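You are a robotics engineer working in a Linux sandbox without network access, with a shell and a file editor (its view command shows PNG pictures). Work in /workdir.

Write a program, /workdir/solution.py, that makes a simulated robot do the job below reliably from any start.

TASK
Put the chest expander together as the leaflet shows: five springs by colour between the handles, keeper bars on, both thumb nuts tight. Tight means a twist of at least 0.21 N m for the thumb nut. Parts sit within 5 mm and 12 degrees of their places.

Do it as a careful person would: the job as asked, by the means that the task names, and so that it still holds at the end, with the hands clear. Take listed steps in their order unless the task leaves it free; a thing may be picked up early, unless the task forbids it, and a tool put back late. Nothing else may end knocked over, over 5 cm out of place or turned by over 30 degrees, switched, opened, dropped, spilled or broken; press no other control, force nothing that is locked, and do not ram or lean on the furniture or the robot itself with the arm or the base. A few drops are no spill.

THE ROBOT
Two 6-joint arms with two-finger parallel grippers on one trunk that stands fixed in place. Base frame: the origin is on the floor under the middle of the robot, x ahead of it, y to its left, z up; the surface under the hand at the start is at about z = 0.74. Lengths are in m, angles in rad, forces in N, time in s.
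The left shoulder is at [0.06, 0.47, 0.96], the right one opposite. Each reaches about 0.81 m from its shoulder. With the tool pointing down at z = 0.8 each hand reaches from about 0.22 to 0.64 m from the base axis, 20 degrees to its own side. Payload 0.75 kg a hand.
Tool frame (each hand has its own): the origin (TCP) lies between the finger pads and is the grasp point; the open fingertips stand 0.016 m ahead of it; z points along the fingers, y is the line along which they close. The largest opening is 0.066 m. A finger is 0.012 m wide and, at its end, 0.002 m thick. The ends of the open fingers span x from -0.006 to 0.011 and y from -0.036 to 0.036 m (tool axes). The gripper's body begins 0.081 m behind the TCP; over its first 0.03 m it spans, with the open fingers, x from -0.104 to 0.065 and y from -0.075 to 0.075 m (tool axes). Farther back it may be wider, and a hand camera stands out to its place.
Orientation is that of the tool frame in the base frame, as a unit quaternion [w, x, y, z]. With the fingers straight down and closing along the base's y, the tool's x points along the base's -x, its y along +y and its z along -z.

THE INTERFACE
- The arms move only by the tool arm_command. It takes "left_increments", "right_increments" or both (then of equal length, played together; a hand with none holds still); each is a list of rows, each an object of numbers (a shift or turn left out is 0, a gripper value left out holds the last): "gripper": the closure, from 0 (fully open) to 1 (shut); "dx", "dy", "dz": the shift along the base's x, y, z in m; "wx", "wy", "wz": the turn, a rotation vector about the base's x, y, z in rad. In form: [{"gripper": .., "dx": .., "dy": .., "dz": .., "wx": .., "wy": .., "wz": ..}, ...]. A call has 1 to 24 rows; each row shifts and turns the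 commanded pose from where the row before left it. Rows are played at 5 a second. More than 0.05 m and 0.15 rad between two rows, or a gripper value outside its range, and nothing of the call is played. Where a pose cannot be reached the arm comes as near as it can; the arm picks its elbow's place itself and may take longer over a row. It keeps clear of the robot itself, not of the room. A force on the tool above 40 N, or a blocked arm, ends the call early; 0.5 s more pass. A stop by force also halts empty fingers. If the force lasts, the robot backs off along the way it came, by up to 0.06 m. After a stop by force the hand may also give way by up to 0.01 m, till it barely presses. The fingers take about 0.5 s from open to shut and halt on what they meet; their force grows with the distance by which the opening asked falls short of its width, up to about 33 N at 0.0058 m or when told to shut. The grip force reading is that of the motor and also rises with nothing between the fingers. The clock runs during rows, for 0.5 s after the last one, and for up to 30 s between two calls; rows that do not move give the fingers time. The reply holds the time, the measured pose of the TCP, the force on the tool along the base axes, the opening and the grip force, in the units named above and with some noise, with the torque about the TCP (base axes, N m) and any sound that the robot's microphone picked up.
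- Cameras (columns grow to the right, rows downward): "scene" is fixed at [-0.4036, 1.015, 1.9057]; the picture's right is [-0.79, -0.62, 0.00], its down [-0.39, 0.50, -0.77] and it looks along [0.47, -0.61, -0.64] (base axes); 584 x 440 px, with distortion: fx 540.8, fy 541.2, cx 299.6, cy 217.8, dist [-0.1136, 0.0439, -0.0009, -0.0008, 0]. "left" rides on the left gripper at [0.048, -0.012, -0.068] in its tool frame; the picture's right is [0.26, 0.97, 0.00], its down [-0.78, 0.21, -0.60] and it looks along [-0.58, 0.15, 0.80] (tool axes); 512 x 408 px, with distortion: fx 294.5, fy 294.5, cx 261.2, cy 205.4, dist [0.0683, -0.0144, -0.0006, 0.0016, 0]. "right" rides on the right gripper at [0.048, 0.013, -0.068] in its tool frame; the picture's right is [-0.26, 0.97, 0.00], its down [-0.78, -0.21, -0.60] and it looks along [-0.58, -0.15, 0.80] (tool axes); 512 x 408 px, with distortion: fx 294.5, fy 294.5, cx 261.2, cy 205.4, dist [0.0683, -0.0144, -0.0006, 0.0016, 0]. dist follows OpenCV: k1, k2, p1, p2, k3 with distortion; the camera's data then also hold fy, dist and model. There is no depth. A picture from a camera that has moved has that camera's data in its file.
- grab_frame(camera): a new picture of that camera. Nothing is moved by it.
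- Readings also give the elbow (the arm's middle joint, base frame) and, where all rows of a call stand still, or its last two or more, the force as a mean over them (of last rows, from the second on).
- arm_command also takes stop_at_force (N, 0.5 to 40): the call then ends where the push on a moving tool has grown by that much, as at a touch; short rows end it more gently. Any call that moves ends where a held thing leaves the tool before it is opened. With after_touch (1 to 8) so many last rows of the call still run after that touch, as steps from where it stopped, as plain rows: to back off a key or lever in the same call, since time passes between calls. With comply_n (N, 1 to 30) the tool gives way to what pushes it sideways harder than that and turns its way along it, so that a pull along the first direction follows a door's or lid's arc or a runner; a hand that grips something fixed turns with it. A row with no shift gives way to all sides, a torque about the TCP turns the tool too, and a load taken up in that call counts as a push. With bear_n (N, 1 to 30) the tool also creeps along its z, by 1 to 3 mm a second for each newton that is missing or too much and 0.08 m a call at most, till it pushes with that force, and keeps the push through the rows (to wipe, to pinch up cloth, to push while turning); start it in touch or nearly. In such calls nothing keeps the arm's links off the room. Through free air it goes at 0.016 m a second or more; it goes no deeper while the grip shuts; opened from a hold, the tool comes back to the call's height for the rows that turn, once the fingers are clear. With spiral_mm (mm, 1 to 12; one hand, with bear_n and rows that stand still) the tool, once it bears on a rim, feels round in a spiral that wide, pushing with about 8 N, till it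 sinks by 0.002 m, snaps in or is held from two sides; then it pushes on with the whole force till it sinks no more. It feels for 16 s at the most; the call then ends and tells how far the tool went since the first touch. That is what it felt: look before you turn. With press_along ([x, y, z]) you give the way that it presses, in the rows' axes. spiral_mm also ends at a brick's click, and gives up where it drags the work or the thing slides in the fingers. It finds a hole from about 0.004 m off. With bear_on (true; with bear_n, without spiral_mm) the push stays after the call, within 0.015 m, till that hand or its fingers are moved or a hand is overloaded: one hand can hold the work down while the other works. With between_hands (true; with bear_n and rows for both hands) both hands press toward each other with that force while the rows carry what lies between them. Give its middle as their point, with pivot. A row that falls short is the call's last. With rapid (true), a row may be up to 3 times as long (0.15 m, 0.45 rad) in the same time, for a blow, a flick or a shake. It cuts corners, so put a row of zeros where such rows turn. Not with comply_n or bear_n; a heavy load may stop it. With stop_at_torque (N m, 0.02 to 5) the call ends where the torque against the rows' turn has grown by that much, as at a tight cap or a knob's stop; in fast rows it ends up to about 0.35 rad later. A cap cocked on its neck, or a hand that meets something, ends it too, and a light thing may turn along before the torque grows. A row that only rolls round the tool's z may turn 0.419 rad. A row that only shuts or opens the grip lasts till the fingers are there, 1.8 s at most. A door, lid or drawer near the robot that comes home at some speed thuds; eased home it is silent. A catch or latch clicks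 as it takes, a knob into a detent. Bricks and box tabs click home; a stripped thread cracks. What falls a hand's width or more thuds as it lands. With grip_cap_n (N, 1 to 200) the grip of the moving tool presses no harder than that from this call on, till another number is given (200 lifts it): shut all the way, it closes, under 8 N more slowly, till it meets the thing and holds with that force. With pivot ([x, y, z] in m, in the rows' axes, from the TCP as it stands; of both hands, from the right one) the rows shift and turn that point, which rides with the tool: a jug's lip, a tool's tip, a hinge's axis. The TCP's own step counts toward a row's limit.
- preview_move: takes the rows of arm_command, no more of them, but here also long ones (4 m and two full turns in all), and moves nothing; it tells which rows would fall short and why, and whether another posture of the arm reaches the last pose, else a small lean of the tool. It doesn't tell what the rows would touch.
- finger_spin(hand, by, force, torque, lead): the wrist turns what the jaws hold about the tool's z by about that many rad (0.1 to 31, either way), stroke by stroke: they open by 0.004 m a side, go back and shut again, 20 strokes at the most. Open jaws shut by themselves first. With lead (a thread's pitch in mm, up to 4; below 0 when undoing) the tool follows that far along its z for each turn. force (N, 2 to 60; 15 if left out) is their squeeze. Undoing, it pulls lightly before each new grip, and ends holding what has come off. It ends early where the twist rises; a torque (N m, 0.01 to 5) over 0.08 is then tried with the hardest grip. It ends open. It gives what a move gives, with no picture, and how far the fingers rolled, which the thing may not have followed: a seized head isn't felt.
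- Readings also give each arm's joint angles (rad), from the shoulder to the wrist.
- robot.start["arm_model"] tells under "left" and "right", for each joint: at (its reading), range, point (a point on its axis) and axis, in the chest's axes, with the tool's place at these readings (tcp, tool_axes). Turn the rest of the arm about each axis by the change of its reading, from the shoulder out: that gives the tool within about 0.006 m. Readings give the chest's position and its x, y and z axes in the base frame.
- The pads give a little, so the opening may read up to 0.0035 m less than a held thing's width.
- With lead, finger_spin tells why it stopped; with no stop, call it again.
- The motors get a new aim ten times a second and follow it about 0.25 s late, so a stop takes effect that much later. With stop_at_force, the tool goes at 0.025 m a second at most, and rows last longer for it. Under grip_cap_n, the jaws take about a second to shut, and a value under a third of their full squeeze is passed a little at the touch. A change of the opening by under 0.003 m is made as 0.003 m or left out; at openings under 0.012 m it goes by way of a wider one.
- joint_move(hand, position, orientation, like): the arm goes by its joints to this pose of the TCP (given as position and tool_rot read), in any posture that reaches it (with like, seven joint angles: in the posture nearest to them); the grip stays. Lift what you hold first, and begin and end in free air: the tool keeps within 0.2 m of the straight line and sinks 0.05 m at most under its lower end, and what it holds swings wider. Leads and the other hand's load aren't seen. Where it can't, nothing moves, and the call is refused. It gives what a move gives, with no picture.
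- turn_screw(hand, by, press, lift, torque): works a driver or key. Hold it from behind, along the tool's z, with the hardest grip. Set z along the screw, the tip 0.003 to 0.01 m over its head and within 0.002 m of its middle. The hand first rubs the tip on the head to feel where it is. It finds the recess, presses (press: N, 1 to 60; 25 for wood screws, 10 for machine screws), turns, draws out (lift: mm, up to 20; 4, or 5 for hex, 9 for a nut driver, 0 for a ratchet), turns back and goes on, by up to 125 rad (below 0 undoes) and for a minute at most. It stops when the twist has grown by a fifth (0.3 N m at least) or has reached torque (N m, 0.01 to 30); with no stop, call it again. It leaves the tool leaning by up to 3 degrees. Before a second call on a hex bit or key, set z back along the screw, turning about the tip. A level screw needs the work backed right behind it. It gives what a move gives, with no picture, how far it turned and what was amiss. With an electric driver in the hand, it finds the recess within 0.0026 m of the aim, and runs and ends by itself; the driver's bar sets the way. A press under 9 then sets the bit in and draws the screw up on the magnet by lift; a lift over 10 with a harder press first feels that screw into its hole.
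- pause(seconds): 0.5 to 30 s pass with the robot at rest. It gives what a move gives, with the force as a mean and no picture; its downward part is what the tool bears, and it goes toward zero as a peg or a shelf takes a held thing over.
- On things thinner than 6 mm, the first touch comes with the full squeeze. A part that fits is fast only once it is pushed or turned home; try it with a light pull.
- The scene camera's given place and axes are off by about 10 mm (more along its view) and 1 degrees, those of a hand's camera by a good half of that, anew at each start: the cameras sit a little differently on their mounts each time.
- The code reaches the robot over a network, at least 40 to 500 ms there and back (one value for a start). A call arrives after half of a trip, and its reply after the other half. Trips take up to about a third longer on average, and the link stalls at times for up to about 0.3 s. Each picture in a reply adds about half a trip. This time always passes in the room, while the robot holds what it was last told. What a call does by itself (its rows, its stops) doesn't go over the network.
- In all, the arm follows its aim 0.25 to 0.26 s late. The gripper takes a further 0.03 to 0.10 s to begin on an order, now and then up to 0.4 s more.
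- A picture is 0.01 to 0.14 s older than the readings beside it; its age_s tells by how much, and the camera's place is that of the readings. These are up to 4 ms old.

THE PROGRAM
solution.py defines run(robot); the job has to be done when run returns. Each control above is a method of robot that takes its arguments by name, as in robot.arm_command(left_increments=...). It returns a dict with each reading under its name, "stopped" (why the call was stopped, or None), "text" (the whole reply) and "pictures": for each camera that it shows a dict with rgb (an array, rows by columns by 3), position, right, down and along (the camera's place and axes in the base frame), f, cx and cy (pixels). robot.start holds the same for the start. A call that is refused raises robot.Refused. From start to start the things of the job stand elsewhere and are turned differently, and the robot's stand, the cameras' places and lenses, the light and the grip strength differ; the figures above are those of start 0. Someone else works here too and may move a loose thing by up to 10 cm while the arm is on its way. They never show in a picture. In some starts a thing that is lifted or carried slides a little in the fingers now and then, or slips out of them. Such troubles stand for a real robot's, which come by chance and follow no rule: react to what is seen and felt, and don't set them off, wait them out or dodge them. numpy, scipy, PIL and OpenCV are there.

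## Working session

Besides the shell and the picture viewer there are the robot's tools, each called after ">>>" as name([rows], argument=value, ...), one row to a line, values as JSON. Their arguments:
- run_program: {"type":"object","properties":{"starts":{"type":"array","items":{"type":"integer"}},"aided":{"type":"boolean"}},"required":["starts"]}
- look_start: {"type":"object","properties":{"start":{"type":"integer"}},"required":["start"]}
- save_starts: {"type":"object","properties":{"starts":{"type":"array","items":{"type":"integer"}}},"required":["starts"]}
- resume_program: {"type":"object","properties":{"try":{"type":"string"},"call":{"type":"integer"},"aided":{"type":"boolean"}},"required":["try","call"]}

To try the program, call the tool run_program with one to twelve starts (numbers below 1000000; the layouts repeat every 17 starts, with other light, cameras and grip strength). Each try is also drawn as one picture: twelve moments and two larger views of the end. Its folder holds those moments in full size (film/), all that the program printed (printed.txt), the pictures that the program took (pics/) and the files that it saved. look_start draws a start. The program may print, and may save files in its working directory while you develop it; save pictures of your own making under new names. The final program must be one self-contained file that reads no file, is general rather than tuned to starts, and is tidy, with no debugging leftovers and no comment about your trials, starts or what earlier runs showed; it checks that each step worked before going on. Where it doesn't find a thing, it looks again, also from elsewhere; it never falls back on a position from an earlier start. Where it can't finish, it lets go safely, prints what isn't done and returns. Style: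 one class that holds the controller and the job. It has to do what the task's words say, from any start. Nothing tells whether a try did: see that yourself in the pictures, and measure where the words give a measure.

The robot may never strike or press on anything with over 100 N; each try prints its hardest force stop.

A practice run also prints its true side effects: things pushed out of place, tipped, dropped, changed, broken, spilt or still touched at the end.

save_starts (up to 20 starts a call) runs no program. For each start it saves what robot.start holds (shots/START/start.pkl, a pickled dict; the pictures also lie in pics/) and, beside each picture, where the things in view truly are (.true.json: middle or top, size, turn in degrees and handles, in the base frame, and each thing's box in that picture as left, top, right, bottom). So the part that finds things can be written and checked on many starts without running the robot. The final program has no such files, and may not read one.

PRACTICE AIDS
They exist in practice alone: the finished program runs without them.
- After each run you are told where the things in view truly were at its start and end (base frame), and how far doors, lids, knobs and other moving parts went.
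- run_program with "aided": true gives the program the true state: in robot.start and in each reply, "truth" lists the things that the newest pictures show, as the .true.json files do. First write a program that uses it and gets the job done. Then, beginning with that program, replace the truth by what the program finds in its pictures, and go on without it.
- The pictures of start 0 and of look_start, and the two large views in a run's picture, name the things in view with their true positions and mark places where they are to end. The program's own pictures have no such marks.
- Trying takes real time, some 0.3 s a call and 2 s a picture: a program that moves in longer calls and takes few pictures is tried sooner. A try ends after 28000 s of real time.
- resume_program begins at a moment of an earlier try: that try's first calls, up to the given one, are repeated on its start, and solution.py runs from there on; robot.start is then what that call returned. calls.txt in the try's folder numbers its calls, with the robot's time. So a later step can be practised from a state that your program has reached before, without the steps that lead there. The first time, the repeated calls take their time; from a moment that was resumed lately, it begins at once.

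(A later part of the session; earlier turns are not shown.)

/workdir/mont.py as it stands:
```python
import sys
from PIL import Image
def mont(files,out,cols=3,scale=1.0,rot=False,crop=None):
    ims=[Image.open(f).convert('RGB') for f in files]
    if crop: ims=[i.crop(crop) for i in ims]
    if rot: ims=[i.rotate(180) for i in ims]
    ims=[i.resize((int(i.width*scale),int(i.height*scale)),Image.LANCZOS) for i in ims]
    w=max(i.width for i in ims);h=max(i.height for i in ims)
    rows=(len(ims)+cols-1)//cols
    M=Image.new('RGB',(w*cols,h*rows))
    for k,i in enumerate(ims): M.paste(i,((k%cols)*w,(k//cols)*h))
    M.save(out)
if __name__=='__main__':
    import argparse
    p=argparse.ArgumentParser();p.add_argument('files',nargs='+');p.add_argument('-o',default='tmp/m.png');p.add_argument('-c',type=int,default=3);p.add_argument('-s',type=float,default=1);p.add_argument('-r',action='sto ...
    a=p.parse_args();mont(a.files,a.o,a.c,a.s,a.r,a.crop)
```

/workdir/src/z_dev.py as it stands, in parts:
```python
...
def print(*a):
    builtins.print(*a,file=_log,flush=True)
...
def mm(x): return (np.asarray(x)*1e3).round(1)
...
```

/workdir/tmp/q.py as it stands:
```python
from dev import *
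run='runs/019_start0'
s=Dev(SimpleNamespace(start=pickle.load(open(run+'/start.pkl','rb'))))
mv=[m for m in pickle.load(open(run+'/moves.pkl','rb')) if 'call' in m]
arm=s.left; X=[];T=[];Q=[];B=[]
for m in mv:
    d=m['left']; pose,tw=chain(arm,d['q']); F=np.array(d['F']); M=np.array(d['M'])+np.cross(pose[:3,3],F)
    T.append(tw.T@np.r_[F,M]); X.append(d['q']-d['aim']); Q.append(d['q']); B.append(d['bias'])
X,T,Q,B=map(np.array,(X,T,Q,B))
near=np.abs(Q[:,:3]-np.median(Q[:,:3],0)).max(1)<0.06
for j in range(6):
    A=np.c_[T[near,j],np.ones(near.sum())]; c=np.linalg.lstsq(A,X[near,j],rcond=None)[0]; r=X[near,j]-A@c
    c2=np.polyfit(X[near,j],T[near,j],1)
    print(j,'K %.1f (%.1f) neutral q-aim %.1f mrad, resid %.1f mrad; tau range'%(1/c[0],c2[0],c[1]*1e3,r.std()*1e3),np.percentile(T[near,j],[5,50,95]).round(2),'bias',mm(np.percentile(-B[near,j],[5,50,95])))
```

```bash
cd /workdir; cat >> tmp/q.py <<'E'
ok=(np.abs(np.diff(Q,axis=0)).max(1)<0.1)
dX,dT=np.diff(X,axis=0)[ok],np.diff(T,axis=0)[ok]
for j in range(6):
    k=dX[:,j]@dT[:,j]/(dX[:,j]@dX[:,j]); print(j,'K %.1f'%k,'resid Nm %.2f'%(dT[:,j]-k*dX[:,j]).std(),'dT %.2f'%dT[:,j].std())
for i,m in enumerate(mv):
    if 795<=m['call']<=836: print(m['call'],m['control'][:5],mm(X[i]+B[i]),T[i].round(2))
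E
python3 tmp/q.py | tail -42
```

```text
1 K 1950.3 (30.8) neutral q-aim 33.5 mrad, resid 4.6 mrad; tau range [-2.67 -1.67  0.85] bias [35.9 36.7 38.1]
2 K -1582.5 (-109.6) neutral q-aim -56.8 mrad, resid 5.1 mrad; tau range [-5.26 -2.88  1.53] bias [-60.  -57.6 -57.6]
3 K 98.5 (44.0) neutral q-aim 24.5 mrad, resid 4.6 mrad; tau range [-0.34  0.27  1.  ] bias [14.2 18.7 19.1]
4 K 134.0 (86.8) neutral q-aim 71.2 mrad, resid 6.9 mrad; tau range [-2.89 -1.57  0.72] bias [73.  74.8 75.5]
5 K 19.6 (14.6) neutral q-aim -3.1 mrad, resid 4.6 mrad; tau range [-0.18  0.04  0.37] bias [1.1 3.7 8.2]
0 K 67.8 resid Nm 0.35 dT 0.57
1 K 33.3 resid Nm 0.92 dT 0.93
2 K 189.0 resid Nm 1.23 dT 1.51
3 K 42.2 resid Nm 0.23 dT 0.27
4 K 10.3 resid Nm 0.81 dT 0.81
5 K 11.4 resid Nm 0.08 dT 0.11
795 arm_c [  4.2 -14.2   5.8   4.8  -4.9  -8.2] [ 0.09 -0.32  1.5   0.04  1.2  -0.  ]
796 arm_c [  0.2 -16.1  10.3   6.4   6.6  -8.4] [0.29 0.73 3.48 0.21 2.37 0.13]
797 arm_c [  0.  -16.   -0.    7.3  -4.8  -8.9] [ 0.43 -1.56 -0.31  0.32  0.31  0.12]
798 arm_c [ 0.  -0.  -0.   7.8 -2.8 -9. ] [ 0.45 -0.24 -2.23  0.34 -1.51  0.13]
799 arm_c [ 0. -0. -0.  0.  2.  0.] [ 0.13  0.41 -0.5   0.1  -0.62  0.02]
800 arm_c [ 0. -0.  2.  2. -0.  0.] [ 0.12 -0.91 -2.78  0.21 -1.6   0.03]
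801 arm_c [  0.  -0.   2.   2.  -0. -27.] [ 0.24 -0.66 -2.17 -0.26 -1.19 -0.47]
802 arm_c [ -2.  -5.  10.   2. -12. -22.] [-0.41 -2.   -3.95 -0.33 -2.   -0.31]
803 arm_c [ -4.  -9.  17.   7. -21. -21.] [-0.08 -1.46 -3.78 -0.23 -2.08 -0.16]
804 arm_c [ 26.4  -2.    7.   15.8 -15.3  -8.2] [ 2.59 -1.69 -3.15  0.68 -1.68  0.04]
805 pause [ 25.4  -3.    7.   15.8 -15.3 -12.2] [ 2.16 -1.6  -2.97  0.56 -1.54 -0.04]
807 pause [ 23.4  -3.    7.   15.8 -15.3 -12.2] [ 1.86 -1.26 -2.67  0.56 -1.44 -0.01]
809 arm_c [ 28.8  -4.   11.   18.  -28.2  -5. ] [ 2.52 -2.5  -5.26  0.84 -2.95  0.14]
810 pause [ 28.8  -6.   11.   18.  -28.2  -9. ] [ 2.44 -2.13 -4.78  0.78 -2.71  0.04]
812 pause [ 26.8  -6.   13.   18.  -28.2  -9. ] [ 2.05 -1.98 -4.21  0.7  -2.35  0.03]
814 arm_c [ 28.1  -5.   10.   19.7 -32.2  -7. ] [ 1.98 -2.65 -4.99  0.62 -2.85  0.08]
815 pause [ 28.1  -5.   10.   19.7 -32.2 -11. ] [ 2.37 -2.25 -4.22  0.81 -2.44  0.07]
817 pause [ 26.1  -5.   12.   19.7 -31.2 -11. ] [ 2.78 -1.95 -3.56  0.88 -2.07 -0.01]
819 arm_c [ 28.8  -3.    5.   18.3 -28.3  -0.8] [ 2.55 -2.34 -4.54  0.89 -2.59  0.09]
820 pause [ 26.8  -3.    5.   18.3 -28.3  -2.8] [ 2.4  -2.43 -4.57  0.84 -2.59  0.04]
822 pause [ 26.8  -3.    7.   18.3 -28.3  -4.8] [ 2.41 -2.18 -4.11  0.84 -2.3   0.07]
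824 arm_c [ 27.1  -2.    1.   15.8 -20.6  -1.8] [ 2.31 -2.77 -5.25  0.82 -2.88  0.08]
825 pause [ 27.1  -2.    1.   15.8 -20.6  -2.8] [ 2.56 -2.39 -4.97  0.82 -2.7   0.02]
827 pause [ 27.1  -2.    3.   15.8 -20.6  -4.8] [ 2.23 -1.84 -4.41  0.75 -2.52  0.09]
830 arm_c [ 23.1  -4.    5.   11.8 -15.6  12.2] [ 1.61 -1.82 -3.26  0.99 -1.71  0.34]
831 arm_c [ 23.1  -4.    5.   11.8 -10.6   6.2] [ 1.6  -0.93 -1.91  0.74 -0.96  0.29]
832 arm_c [ 23.1  -4.    5.   11.8 -10.6   9.2] [ 1.95 -0.97 -2.26  0.95 -1.4   0.33]
833 arm_c [ 23.1  -4.    5.    9.8 -10.6  20.2] [ 2.02 -0.91 -1.77  1.21 -1.    0.4 ]
834 arm_c [ 23.1  -4.    5.    8.8 -10.6  20.2] [ 1.91 -0.33 -1.22  1.16 -0.8   0.45]
835 arm_c [ 2. -0. -0. -2. -0.  5.] [ 0.86  0.23  0.91  0.15  0.48 -0.05]
836 arm_c [ 2. -0. -0. -2.  7.  5.] [-0.11  1.75  1.92  0.04  0.69  0.13]
```

```bash
cd /workdir; python3 mont.py runs/017_start0/L0749.jpg runs/019_start0/L0909.jpg runs/019_start0/L0911.jpg runs/019_start0/L0942.jpg -c 2 -s 1.3 -o tmp/a.png
```

```text
(no output)
```

View /workdir/tmp/a.png

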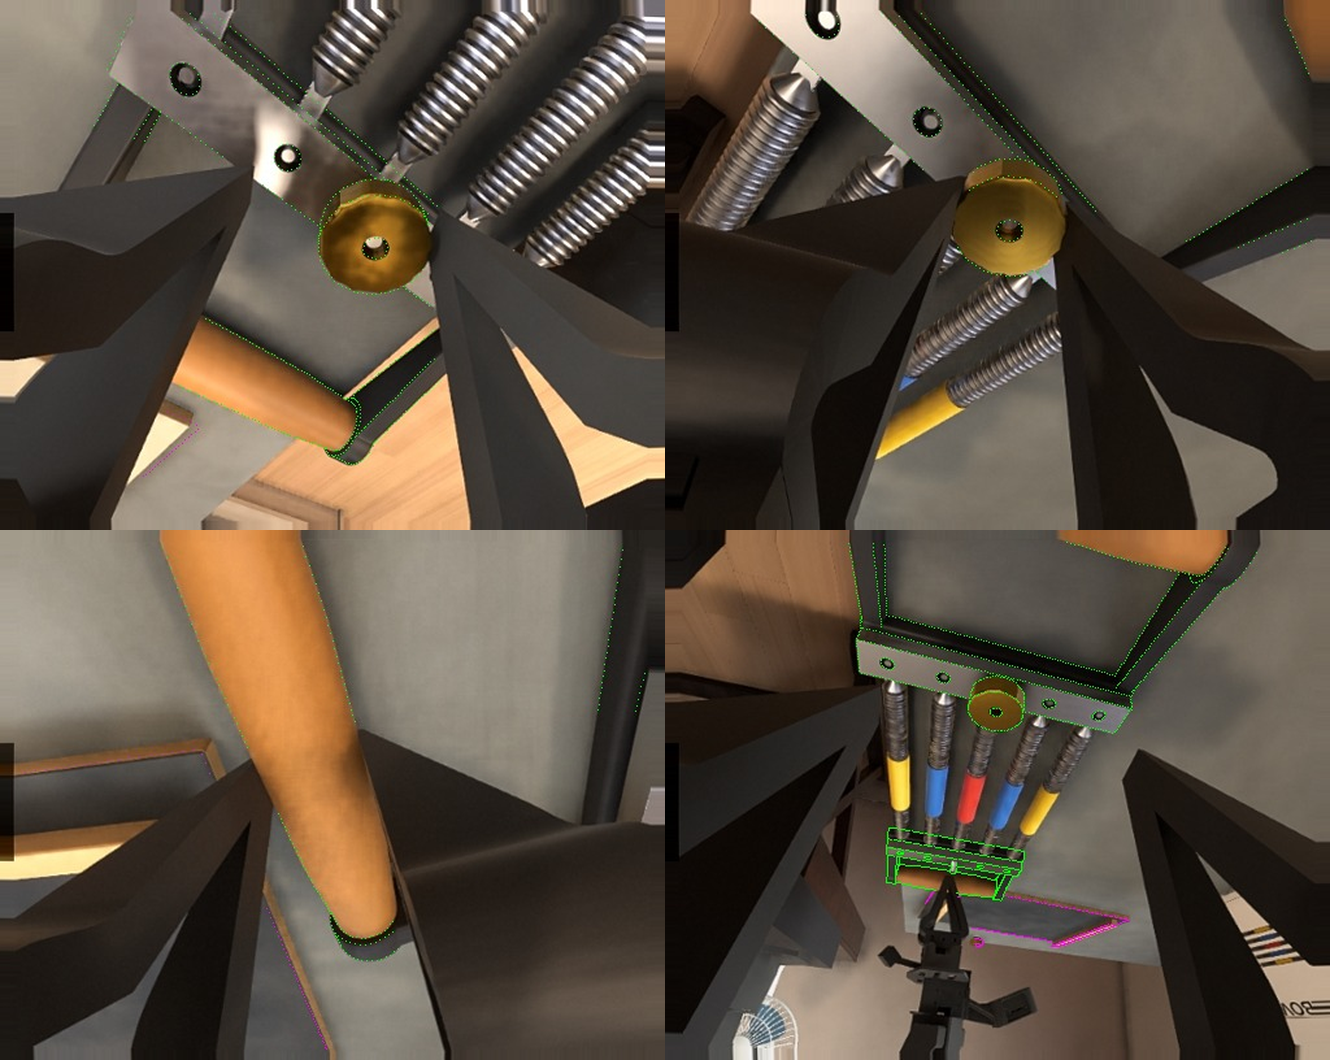

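```bash
cd /workdir/src; ls -la; wc -l *.py; cat a_geom.py
```

```text
total 136
drwxr-xr-x 2 agent agent  4096 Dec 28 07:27 .
drwxr-xr-x 8 agent agent  4096 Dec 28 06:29 ..
-rw-r--r-- 1 agent agent 24409 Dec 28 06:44 a_geom.py
-rw-r--r-- 1 agent agent 18637 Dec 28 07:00 b_filter.py
-rw-r--r-- 1 agent agent  8193 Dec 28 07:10 c_motion.py
-rw-r--r-- 1 agent agent  4570 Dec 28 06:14 d_survey.py
-rw-r--r-- 1 agent agent 12694 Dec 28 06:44 e_handle.py
-rw-r--r-- 1 agent agent  8620 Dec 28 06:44 f_job.py
-rw-r--r-- 1 agent agent   644 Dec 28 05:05 x1.py
-rw-r--r-- 1 agent agent   485 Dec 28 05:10 x2.py
-rw-r--r-- 1 agent agent   709 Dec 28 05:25 x3.py
-rw-r--r-- 1 agent agent   167 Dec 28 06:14 x4.py
-rw-r--r-- 1 agent agent   243 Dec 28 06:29 x5.py
-rw-r--r-- 1 agent agent  2326 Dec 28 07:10 x6.py
-rw-r--r-- 1 agent agent  2607 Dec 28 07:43 x7.py
-rw-r--r-- 1 agent agent  5575 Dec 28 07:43 z_dev.py
  468 a_geom.py
  327 b_filter.py
  149 c_motion.py
   80 d_survey.py
  222 e_handle.py
  170 f_job.py
   11 x1.py
   12 x2.py
   17 x3.py
    6 x4.py
    7 x5.py
   38 x6.py
   36 x7.py
   93 z_dev.py
 1636 total
"""Assembles the chest expander: two handles, five springs, two keeper bars, two thumb nuts.

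The hand cameras fit edge models of the parts. One Kalman filter holds the poses of all parts
together with the errors of both arms, so every picture also calibrates the arm that took it.
Lengths are in metres and angles in radians; the part drawings are in millimetres.
"""
import itertools
from functools import partial
from types import SimpleNamespace

import cv2
import numpy as np
from scipy.spatial import ConvexHull
from scipy.spatial.transform import Rotation

TABLE = 0.74                        # height of the table top
BOARD = 0.008                       # thickness of the two boards
JOINTS = [0, 1, 3, 4, 5, 6]         # the readings that belong to real joints
SENSES = 8                          # edge directions that are told apart
# hue and its spread in degrees, least and greatest saturation
HUES = {"orange": (27, 7, 0.45, 1.1), "yellow": (45, 9, 0.45, 1.1), "blue": (218, 18, 0.4, 1.1),
        "red": (2, 11, 0.45, 1.1), "beige": (40, 20, 0.1, 0.45)}
TINTS = list(HUES) + ["dark", "light"]
TIP = np.array([0.004, 0, 0.016])   # the middle between the fingertips in the tool frame
EYES = np.array([(-0.12, 0, 0), (0.12, 0, 0)])          # of a spring
HOLES = np.array([(0, -0.03, 0), (0, 0.03, 0)])         # points that steer a keeper bar
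WHOLE = SimpleNamespace(low=np.array([-0.218, -0.072, 0]), high=np.array([0.218, 0.072, 0]))     # the expander
MAP_CORNER, MAP_SIZE, MAP_PITCH = np.array([0.1, -0.9]), (200, 450), 0.004     # the map of the table


# ---------------------------------------------------------------------------------- geometry

def turn(vector):
    return Rotation.from_rotvec(vector).as_matrix()


def frame(position=(0, 0, 0), rotation=(0, 0, 0)):
    """A 4 x 4 pose from a position and a rotation vector or matrix."""
    pose = np.eye(4)
    pose[:3, :3] = rotation if np.ndim(rotation) == 2 else turn(np.array(rotation, float))
    pose[:3, 3] = position
    return pose


def flat(x, y, z, yaw=0.0):
    return frame((x, y, z), (0, 0, yaw))


def inverse(pose):
    return frame(-pose[:3, :3].T @ pose[:3, 3], pose[:3, :3].T)


def carry(pose, points):
    return np.asarray(points) @ pose[:3, :3].T + pose[:3, 3]


def step(six):
    return frame(six[:3], six[3:])


def twist(pose):
    return np.r_[pose[:3, 3], Rotation.from_matrix(pose[:3, :3]).as_rotvec()]


def adjoint(pose):
    """Carries a small twist (shift, turn) out of the given frame."""
    rotation = pose[:3, :3]
    return np.block([[rotation, np.cross(pose[:3, 3], rotation.T).T], [np.zeros((3, 3)), rotation]])


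def yaw_of(pose):
    return np.arctan2(pose[1, 0], pose[0, 0])


def wrap(angle, period=2 * np.pi):
    return (angle + period / 2) % period - period / 2


def spread(*sigmas):
    return np.diag(np.square(sigmas))


# ------------------------------------------------------------------------------- part models

def box(xs, ys, zs, bevel=0.0):
    ranges = np.array([xs, ys, zs], float)
    inner = ranges + [bevel, -bevel]
    return np.array([corner for k in range(3) for corner in itertools.product(
        *[ranges[i] if i == k else inner[i] for i in range(3)])])


def lathe(axis, centre, profile, sides=24):
    """Rings about a coordinate axis, given as (place along it, radius)."""
    angle = np.arange(sides) * 2 * np.pi / sides
    rings = [np.c_[np.full(sides, at), radius * np.cos(angle), radius * np.sin(angle)] for at, radius in profile]
    return np.roll(np.vstack(rings), axis, axis=1) + centre


def shape(solids, rims=(), tints=(), length=None, spacing=1.5, crease=60):
    """Samples the edges of convex solids and the rims of holes; tints are coloured spots on top."""
    edges, planes, up = [], [], np.array([0, 0, 1.0])
    for corners in solids:
        corners = np.unique(corners, axis=0) * 1e-3
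        hull = ConvexHull(corners)
        normals = hull.equations[:, :3]
        planes.append(np.unique(hull.equations.round(6), axis=0))
        for i, k in np.argwhere(hull.neighbors > np.arange(len(normals))[:, None]):
            first, second = normals[i], normals[hull.neighbors[i, k]]
            if first @ second < 0.9998:
                edges.append((*corners[np.delete(hull.simplices[i], k)], first, second, first + second,
                              first @ second < np.cos(np.radians(crease))))
    for ring in rims:
        ring = ring * 1e-3
        edges += [(a, b, up, up, ring.mean(0) - a, True) for a, b in zip(ring, np.roll(ring, 1, axis=0))]
    samples = []
    for a, b, *rest in edges:
        count = max(1, round(np.linalg.norm(b - a) * 1e3 / spacing))
        samples += [(a + (b - a) * (k + 0.5) / count, (b - a) / count, *rest) for k in range(count)]
    points, runs, first, second, outward, sharp = map(np.array, zip(*samples))
    weights = np.ones(len(points))
    if length is not None:
        weights[np.abs(runs[:, length]) < 0.95 * np.linalg.norm(runs, axis=1)] = 2.5
    spots = [(*spot, TINTS.index(tint)) for tint, places in tints for spot in places]
    spots = np.array(spots, float).reshape(-1, 4)
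    return SimpleNamespace(points=points, runs=runs, first=first, second=second, outward=outward, sharp=sharp,
                           weights=weights, planes=planes, spots=spots[:, :3] * 1e-3, tints=spots[:, 3].astype(int),
                           low=points.min(0), high=points.max(0))


def handle_shape(barred=False):
    """Origin under the stud, x toward the springs, y along the bar; with or without its keeper bar."""
    solids = [box((-11.6, 11.6), (-71.7, 71.7), (0, 10), 0.8),
              lathe(1, (-85.15, 0, 13.25), [(-60.9, 10.5), (-35, 12.55), (0, 12.87), (35, 12.55), (60.9, 10.5)]),
              lathe(2, (0, 0, 0), [(10, 2.9), (32, 2.9), (33, 2.1)], 16)]
    if barred:
        solids.append(box((-10, 10), (-70, 70), (12.5, 21.5)))
    else:
        solids += [lathe(2, (0, y, 0), [(10, 2.6), (20.3, 2.6), (21.8, 1.7)], 16) for y in (-56, -28, 28, 56)]
    holes = [lathe(2, (0, y, 0), [(21.5, 3.32)], 16) for y in (-56, -28, 28, 56) if barred]
    for side in (1, -1):
        solids.append(lathe(1, (-85.15, 0, 13.25), [(side * 60.9, 12.73), (side * 71, 12.73)]))
        solids.append(np.array([(x, side * y, z) for y in (61.4, 70.6)
                                for x, z in ((-10.6, 0.5), (-10.6, 9.67), (-77, 22.35), (-77, 1))]))
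    dark = [(-7, y, 10.1) for y in range(-60, 61, 20)] + [(x, y, 9 - x / 5) for x in (-30, -60) for y in (-66, 66)]
    light = [(x, y, 21.5) for x in (-5, 5) for y in range(-42, 43, 28) if barred]
    return shape(solids, holes, [("orange", [(-85, y, 26.2) for y in range(-50, 51, 10)]), ("dark", dark), ("light", light)])


def spring_shape(colour):
    """Origin in the middle, x along the spring, the eyes level."""
    solids, rims = [lathe(0, (0, 0, 0), [(-35, 7.5), (35, 7.5)])], []
    for end in (1, -1):
        solids += [lathe(0, (0, 0, 0), [(end * 35, 6.43), (end * 96.35, 6.43), (end * 103.4, 2.6)]),
                   lathe(2, (end * 120, 0, 0), [(-1.25, 8), (1.25, 8)]),
                   box(sorted((end * 103.4, end * 112.6)), (-3.1, 3.1), (-1.25, 1.25))]
        rims.append(lathe(2, (end * 120, 0, 0), [(1.25, 4.2)], 16))
    model = shape(solids, rims, [(colour, [(x, 0, 7.5) for x in range(-30, 31, 6)])], length=0)
    x, y, z = np.abs(model.points.T) * 1e3
    model.weights[(x > 35.1) & (x < 103.5)] = 0.15                          # the ribbed coils have no clear outline
    model.weights[(x > 103.5) & (model.points[:, 2] < 1e-3)] = 0            # only the eyes' upper faces stand out
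    model.weights[(x > 103.3) & (x < 113) & (y < 3)] = 0                    # no seams where the solids meet
    model.weights[(x > 34.9) & (x < 35.1) & (np.hypot(y, z) < 7)] = 0
    return model


def keeper_shape():
    """Origin under the middle hole, y along the bar."""
    holes = [lathe(2, (0, y, 0), [(9, 3.32)], 16) for y in range(-56, 57, 28)]
    light = [(x, y, 9) for x in (-5, 5) for y in range(-42, 43, 28)]
    return shape([box((-10, 10), (-70, 70), (0, 9))], holes, [("light", light)], length=1)


def nut_shape():
    """Origin under the collar."""
    return shape([lathe(2, (0, 0, 0), [(4.8, 13.64), (14.8, 13.64)], 36)], [lathe(2, (0, 0, 0), [(14.8, 2.96)], 16)],
                 [("yellow", lathe(2, (0, 0, 0), [(14.8, 9)], 8))])


def board_shape(tint, rails):
    """Origin under the middle, x along the long side."""
    bare = [(x, y, 8) for x in (-80, -40, 0, 40, 80) for y in (-63, -21, 21, 63)]
    if not rails:
        bare = [(x, y, 8) for x in (-138, -70, 0, 70, 138) for y in (-98, 0, 98) if abs(x) > 100 or y]
    solids = [box((-145, 145), (-105, 105), (0, 8))] + [box((x - 6, x + 6), (-99, 99), (7, 18)) for x in rails]
    model = shape(solids, tints=[(tint, bare)], spacing=3)
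    model.weights *= np.isin(np.round(model.points[:, 2] * 1e3, 2), (8, 18))        # only the upper edges stand out
    return model


def finger_solids(width):
    """The tapering ends of both fingers in the tool frame."""
    section = [(8.87, 0, 1.7, 16), (-1.12, 0, 1.7, 16), (16.3, 3.83, 18.7, -22), (-28.7, 7.66, 35.7, -60)]
    return [np.array([(x, side * (width * 500 + y), z) for x, *ys, z in section for y in ys]) for side in (1, -1)]


def finger_shape(width):
    """Only the outline that stands out against the background."""
    dark = [(x, side * (width * 500 + y), z) for side in (1, -1) for x, y, z in ((4, 0, 12), (12, 4, 0), (-4, 1, 4))]
    model = shape(finger_solids(width), tints=[("dark", dark)], crease=179)
    x, y, z = model.points.T
    inner = (x < -0.002) & (np.abs(y) < width / 2 + 0.006) & (z > -0.04)
    model.weights *= (z > -0.016) | inner
    return model


def hand_shape(width):
    """All of a gripper that may hide something."""
    sections = ((-14, 16, 3.5, 19, -19), (-22, 29, 5, 27, -33), (-30, 34, 7, 34, -50), (-40, 34, 9, 42, -80))
    roots = [np.array([(x, side * (width * 500 + y), z) for *xy, z in sections for x in xy[:2] for y in xy[2:]])
             for side in (1, -1)]
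    return shape(finger_solids(width) + roots + [box((-104, 65), (-75, 75), (-200, -81))], spacing=50)


def hidden(model, eye, points, grow=-1.5e-4):
    """Which points the model hides from the eye; all in the model's frame."""
    hit = np.zeros(len(points), bool)
    for planes in model.planes:
        room = grow - planes[:, :3] @ eye - planes[:, 3]
        rate = (points - eye) @ planes[:, :3].T
        share = room / np.where(np.abs(rate) < 1e-12, 1e-12, rate)
        hit |= np.where(rate < 0, share, 0).max(1) < np.minimum(np.where(rate >= 0, share, 1).min(1), 1)
    return hit


def outline(model, eye):
    """The samples on the silhouette and on the creases that face the eye."""
    sight = eye - model.points
    first, second = (model.first * sight).sum(1) > 0, (model.second * sight).sum(1) > 0
    return np.flatnonzero(((first != second) | (first & model.sharp)) & (model.weights > 0))


# ---------------------------------------------------------------------------------- pictures

def prepare(image, valid):
    """The gradients of a picture and its cues: one map for each edge direction and each tint."""
    smooth = cv2.GaussianBlur(image, (0, 0), 0.7)
    gx, gy = cv2.Scharr(smooth, -1, 1, 0) / 32, cv2.Scharr(smooth, -1, 0, 1) / 32
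    xx, xy, yy = (np.einsum("ijk,ijk->ij", a, b) for a, b in ((gx, gx), (gx, gy), (gy, gy)))
    energy = xx + yy + 1e-6
    grain = float(np.sqrt(np.median(energy[valid]))) if valid.any() else 1.0
    strength = energy / (energy + (5 + 2 * grain) ** 2)
    cos, sin = (xx - yy) / energy, 2 * xy / energy
    cues = [strength * np.maximum(cos * float(np.cos(a)) + sin * float(np.sin(a)), 0) ** 2
            for a in np.arange(SENSES) * 2 * np.pi / SENSES]
    hue, saturation, value = cv2.split(cv2.cvtColor(smooth.clip(0, 255) / 255, cv2.COLOR_RGB2HSV))
    glare = np.clip((value - 0.95) / 0.04, 0, 1)                            # overexposure shifts and pales a colour
    for middle, width, least, most in HUES.values():
        band = np.clip(np.minimum(saturation - least + 0.1 * glare, most - saturation) / 0.1 + 0.5, 0, 1)
        off = wrap(hue - middle, 360) / (width + 8 * glare)
        cues.append(np.exp(-0.5 * off ** 2) * band * np.clip(value / 0.1 - 2, 0, 1))
    cues += [np.clip((0.42 - value) / 0.1, 0, 1), np.clip(np.minimum(value - 0.25, 0.5 - saturation) / 0.1, 0, 1)]
    return SimpleNamespace(image=image, valid=valid, gx=gx, gy=gy, grain=grain, cues=np.array(cues), blurred={})


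def blurred_cues(view, sigma):
    """The cues, widened so that a near miss still scores; what is out of sight counts little."""
    if sigma not in view.blurred:
        maps = np.array([cv2.GaussianBlur(cue, (0, 0), sigma) for cue in view.cues * view.valid])
        maps[:SENSES] = np.minimum(maps[:SENSES] * max(1.0, 0.7 * sigma), 1)
        maps[:, ~view.valid] = 0.25
        view.blurred[sigma] = maps
    return view.blurred[sigma]


def project(view, points):
    return points[..., :2] / np.maximum(points[..., 2:], 1e-3) * view.lens[0, 0] + view.lens[:2, 2]


def pixels(view, points):
    """Rows and columns of points in the camera's frame, kept within the picture."""
    places = np.rint(project(view, points)).astype(int).clip(0, np.array(view.valid.shape[::-1]) - 1)
    return places[..., 1], places[..., 0]


def image_edges(view, model, pose, chosen):
    """Camera points, pixel places, pixel normals and pixel lengths of the chosen samples."""
    points = carry(pose, model.points[chosen])
    places = project(view, points)
    runs = project(view, points + model.runs[chosen] @ pose[:3, :3].T) - places
    lengths = np.linalg.norm(runs, axis=1) + 1e-9
    return points, places, np.c_[-runs[:, 1], runs[:, 0]] / lengths[:, None], lengths


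def sense_of(normals):
    return np.rint(np.arctan2(normals[:, 1], normals[:, 0]) / np.pi * SENSES).astype(int) % SENSES


def edge_rates(view, pose, points, normals):
    """Pixels that each edge moves along its normal for a small twist of the model."""
    depth = points[:, 2]
    rates = np.c_[normals, -(normals * points[:, :2]).sum(1) / depth] * (view.lens[0, 0] / depth)[:, None]
    rates = rates @ pose[:3, :3]
    return np.c_[rates, np.cross(carry(inverse(pose), points), rates)]


def nearest_edges(view, places, normals, reach):
    """Offset and strength of the likeliest edge along each normal."""
    along = np.arange(-reach - 1, reach + 1.01, 0.5)
    grid = (places[:, None] + along[None, :, None] * normals[:, None]).astype(np.float32)
    gx, gy = (cv2.remap(g, grid[..., 0], grid[..., 1], cv2.INTER_CUBIC) for g in (view.gx, view.gy))
    nx, ny = normals.T[:, :, None, None]
    across, aside = np.linalg.norm(gx * nx + gy * ny, axis=2), np.linalg.norm(gy * nx - gx * ny, axis=2)
    before, here, after = across[:, :-2], across[:, 1:-1], across[:, 2:]
    peak = (here >= before) & (here > after) & (here > 1.5 * aside[:, 1:-1]) & (here > 1 + 1.5 * view.grain)
    offsets = along[1:-1] + 0.25 * (before - after) / np.minimum(before - 2 * here + after, -1e-6)
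    strengths = peak * here / (here + 8)
    best = (strengths * np.exp(-0.5 * np.minimum(offsets / (0.6 * reach), 30) ** 2)).argmax(1)
    rows = np.arange(len(places))
    return np.where(peak[rows, best], offsets[rows, best], 0), strengths[rows, best]


def search(view, model, pose, doubt, chosen, spots, random):
    """The pose near the expected one that best matches the cues, by sampling ever more narrowly."""
    points, _, normals, lengths = image_edges(view, model, pose, chosen)
    rates = edge_rates(view, pose, points, normals)
    blur = np.sqrt(np.mean(((rates @ doubt) * rates).sum(1)))
    if blur < 0.8:
        return pose
    share = lengths * model.weights[chosen]
    picked = np.searchsorted(np.cumsum(share) / share.sum(), (np.arange(120) + 0.5) / 120)
    probes = np.vstack([model.points[chosen[picked]], model.spots[spots]]).astype(np.float32)
    layers = np.r_[sense_of(normals[picked]), SENSES + model.tints[spots]]
    weights = np.r_[np.full(120, 1 / 120), np.full(len(spots), 0.4 / max(len(model.spots), 1))]
    values, axes = np.linalg.eigh(doubt)
    root = axes * np.sqrt(values.clip(0))
    count = int(np.clip(150 * blur, 300, 2500))
    best, scale = np.zeros((1, 6)), 1.2
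    while blur * scale > 0.6:
        tries = np.vstack([best, best[random.integers(len(best), size=count)] + scale * random.normal(size=(count, 6))])
        moves = tries @ root.T
        rotations = (pose[:3, :3] @ turn(moves[:, 3:])).astype(np.float32)
        moved = probes @ rotations.transpose(0, 2, 1) + carry(pose, moves[:, :3]).astype(np.float32)[:, None]
        cues = blurred_cues(view, 1 if blur * scale < 4 else 2.5 if blur * scale < 12 else 5)
        scores = cues[(layers, *pixels(view, moved))] @ weights - 0.004 * np.square(tries).sum(1)
        best, scale = tries[np.argsort(-scores)[:max(6, count // 40)]], scale * 0.6
    return pose @ step(root @ best[0])


def refine(view, model, pose, expected, doubt, chosen):
    """Fits the samples to the nearest edges. Gives the pose, what the picture tells of it, and the support."""
    prior = np.zeros((7, 7))
    prior[:6, :6], prior[6, 6] = np.linalg.inv(doubt + 1e-12 * np.eye(6)), 1 / 0.3 ** 2
    swell = 0.0
    for reach in (4, 3, 3, 2, 2, 1.5, 1.5):
        points, places, normals, lengths = image_edges(view, model, pose, chosen)
        rates = edge_rates(view, pose, points, normals)
        rates = np.c_[rates, np.sign((rates[:, :3] * model.outward[chosen]).sum(1))]
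        offsets, strengths = nearest_edges(view, places + swell * rates[:, 6:] * normals, normals, reach)
        weights = strengths * np.minimum(lengths / 3, 1) * np.minimum(model.weights[chosen], 1)
        weights /= (1 + (offsets / (0.5 * reach)) ** 2) ** 2 * 0.5 ** 2
        info, pull = rates.T @ (rates * weights[:, None]), rates.T @ (weights * offsets)
        change = np.linalg.solve(info + prior, pull + prior @ np.r_[twist(inverse(pose) @ expected), -swell])
        pose, swell, pull = pose @ step(change[:6]), swell + change[6], pull - info @ change
    # All outlines may look a little too wide or too narrow; that freedom is taken out of the result.
    link = info[:6, 6] / (info[6, 6] + prior[6, 6])
    pull = pull[:6] - link * (pull[6] - prior[6, 6] * swell)
    info = info[:6, :6] - np.outer(link, info[6, :6])
    middle = np.average(points, axis=0, weights=lengths)
    lever = adjoint(frame(carry(inverse(pose), middle)))
    floor = lever @ spread(*[1e-4 + 5e-4 * middle[2]] * 3, *[0.002] * 3) @ lever.T
    soften = np.linalg.inv(np.eye(6) + info @ floor)
    near = np.maximum(1.0, 3.5e-4 * view.lens[0, 0] / points[:, 2])
    matched = (strengths > 0) & (np.abs(offsets) < near)
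    return SimpleNamespace(pose=pose, info=soften @ info, pull=soften @ pull, size=lengths.sum(),
                           support=np.average(matched, weights=lengths * model.weights[chosen]))


def from_above(view, camera, height, corner, size, pitch):
    """The picture as a map of a level plane: columns along x and rows along y from the corner."""
    plane = inverse(camera) @ np.array([[pitch, 0, corner[0]], [0, pitch, corner[1]], [0, 0, height], [0, 0, 1]])
    warp = dict(M=view.lens @ plane[:3], dsize=size, flags=cv2.INTER_LINEAR | cv2.WARP_INVERSE_MAP)
    ahead = np.add.outer(np.arange(size[1]) * plane[2, 1], np.arange(size[0]) * plane[2, 0]) + plane[2, 2] > 0.02
    return cv2.warpPerspective(view.image, borderMode=cv2.BORDER_REPLICATE, **warp), \
        (cv2.warpPerspective(view.valid.astype(np.float32), **warp) > 0.99) & ahead


def match(cues, model, period, pitch):
    """Best score and heading of the model's top view at every place of a map of cues."""
    chosen = outline(model, np.array([1e-3, 1e-3, 10.0]))
    chosen = chosen[~hidden(model, np.array([1e-3, 1e-3, 10.0]), model.points[chosen])]
    share = np.linalg.norm(model.runs[chosen, :2], axis=1) * model.weights[chosen]
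    chosen = chosen[np.searchsorted(np.cumsum(share) / share.sum(), (np.arange(60) + 0.5) / 60)]
    probes = np.vstack([model.points[chosen], model.spots])
    weights = np.r_[np.full(60, 1 / 60), np.full(len(model.spots), 0.6 / len(model.spots))].astype(np.float32)
    pad = int(np.linalg.norm(probes, axis=1).max() / pitch) + 2
    rows, columns = cues.shape[1:]
    padded = np.pad(cues, ((0, 0), (pad, pad), (pad, pad)), constant_values=0.25)
    best, heading = np.zeros((2, rows, columns), np.float32)
    for yaw in np.arange(0, max(period, 0.01), np.radians(4)):
        rotation = turn((0, 0, yaw))
        runs = model.runs[chosen] @ rotation.T
        layers = np.r_[sense_of(np.c_[-runs[:, 1], runs[:, 0]]), SENSES + model.tints]
        total = np.zeros((rows, columns), np.float32)
        for layer, weight, (x, y, _) in zip(layers, weights, np.rint(probes @ rotation.T / pitch).astype(int) + pad):
            total += weight * padded[layer, y:y + rows, x:x + columns]
        heading[total > best] = yaw
        best = np.maximum(best, total)
    return best, heading


# -------------------------------------------------------------------------------- kinematics

def chain(arm, joints):
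    """The tool's pose at these joint angles, and the twist that each joint gives it."""
    pose, pivots, axes = np.eye(4), [], []
    for point, axis, rotation in zip(arm.points, arm.axes, turn(arm.axes * (joints - arm.zero)[:, None])):
        pivots.append(carry(pose, point))
        axes.append(pose[:3, :3] @ axis)
        pose = pose @ frame(point - rotation @ point, rotation)
    return pose @ arm.home, np.hstack([np.cross(pivots, axes), axes]).T


def solve(arm, goal, joints):
    """The joint angles near the given ones that put the tool at the goal, or None."""
    for _ in range(40):
        pose, twists = chain(arm, joints)
        gap, rates = twist(inverse(pose) @ goal), adjoint(inverse(pose)) @ twists
        if np.abs(gap).max() < 1e-5:
            return joints
        change = np.linalg.solve(rates.T @ rates + 1e-6 * np.eye(6), rates.T @ gap)
        joints = joints + change * min(1, 0.4 / np.abs(change).max())
        joints[2] = max(joints[2], 0.25)
    return None


def downward(position, yaw, tilt=0.0, lean=0.0):
    """A tool pose with the fingers down and its x along the heading. They tilt toward its -x and lean sideways."""
    return flat(*position, yaw) @ frame(rotation=(np.pi + lean, 0, 0)) @ frame(rotation=(0, -tilt, 0))


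def strain(arm, poses):
    """A quick measure of how hard these tool poses are for an arm, there and somewhat higher; infinite if too hard."""
    wrist = poses[..., :3, 3] - 0.2 * poses[..., :3, 2] - arm.points[1] - arm.shift
    radius = np.hypot(wrist[..., 0], wrist[..., 1])
    stretch = np.hypot(radius, np.maximum(np.abs(wrist[..., 2]), np.abs(wrist[..., 2] + 0.08)))
    roll = np.abs(wrap(np.arctan2(poses[..., 1, 0], poses[..., 0, 0]) - np.arctan2(wrist[..., 1], wrist[..., 0]) + np.pi))
    cost = np.maximum(stretch - 0.56, 0) * 8 + np.maximum(0.3 - radius, 0) * 5 + 0.02 * roll ** 2
    return np.where((stretch < 0.596) & (radius > 0.2) & (roll < 2.75), cost, np.inf)


def holds(places, leans=(0,)):
    """Tool poses in a part's frame. A place is (middle of the fingertips, heading, width, cost, is it round)."""
    found = []
    for place, tilt, lean in itertools.product(places, (0, 0.17, 0.32, 0.45, -0.17, -0.32), leans):
        tip, yaw, width, cost, is_round = place
        tip = np.array(tip) * 1e-3 + (0, 0, 0.004 * abs(tilt) + 0.008 * abs(lean))
        found.append(SimpleNamespace(pose=downward(tip, yaw, tilt, lean) @ frame(-TIP), width=width * 1e-3,
                                     tilt=tilt, lean=lean, round=is_round,
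                                     cost=cost + abs(tilt) * (1.5 if tilt < 0 else 1) + 4 * abs(lean)))
    return found


def inside(model, points, grow):
    return any(((points @ planes[:, :3].T + planes[:, 3]).max(1) < grow).any() for planes in model.planes)


def raised(pose, height):
    return frame((0, 0, height)) @ pose


class Expander:
    """The controller and the job."""

    PLAY = np.array([1.2, 1.2, 1.5, 2.0, 2.0, 2.5]) * 1e-3     # slack between a motor and its link
    BAND = np.array([5, 13, 9.5, 3, 2, 3]) * 1e-3              # first guess of how far each joint trails its aim
    OPEN = 0.066
    CLEAR = TABLE + 0.1                                         # the TCP's least height on the way
```

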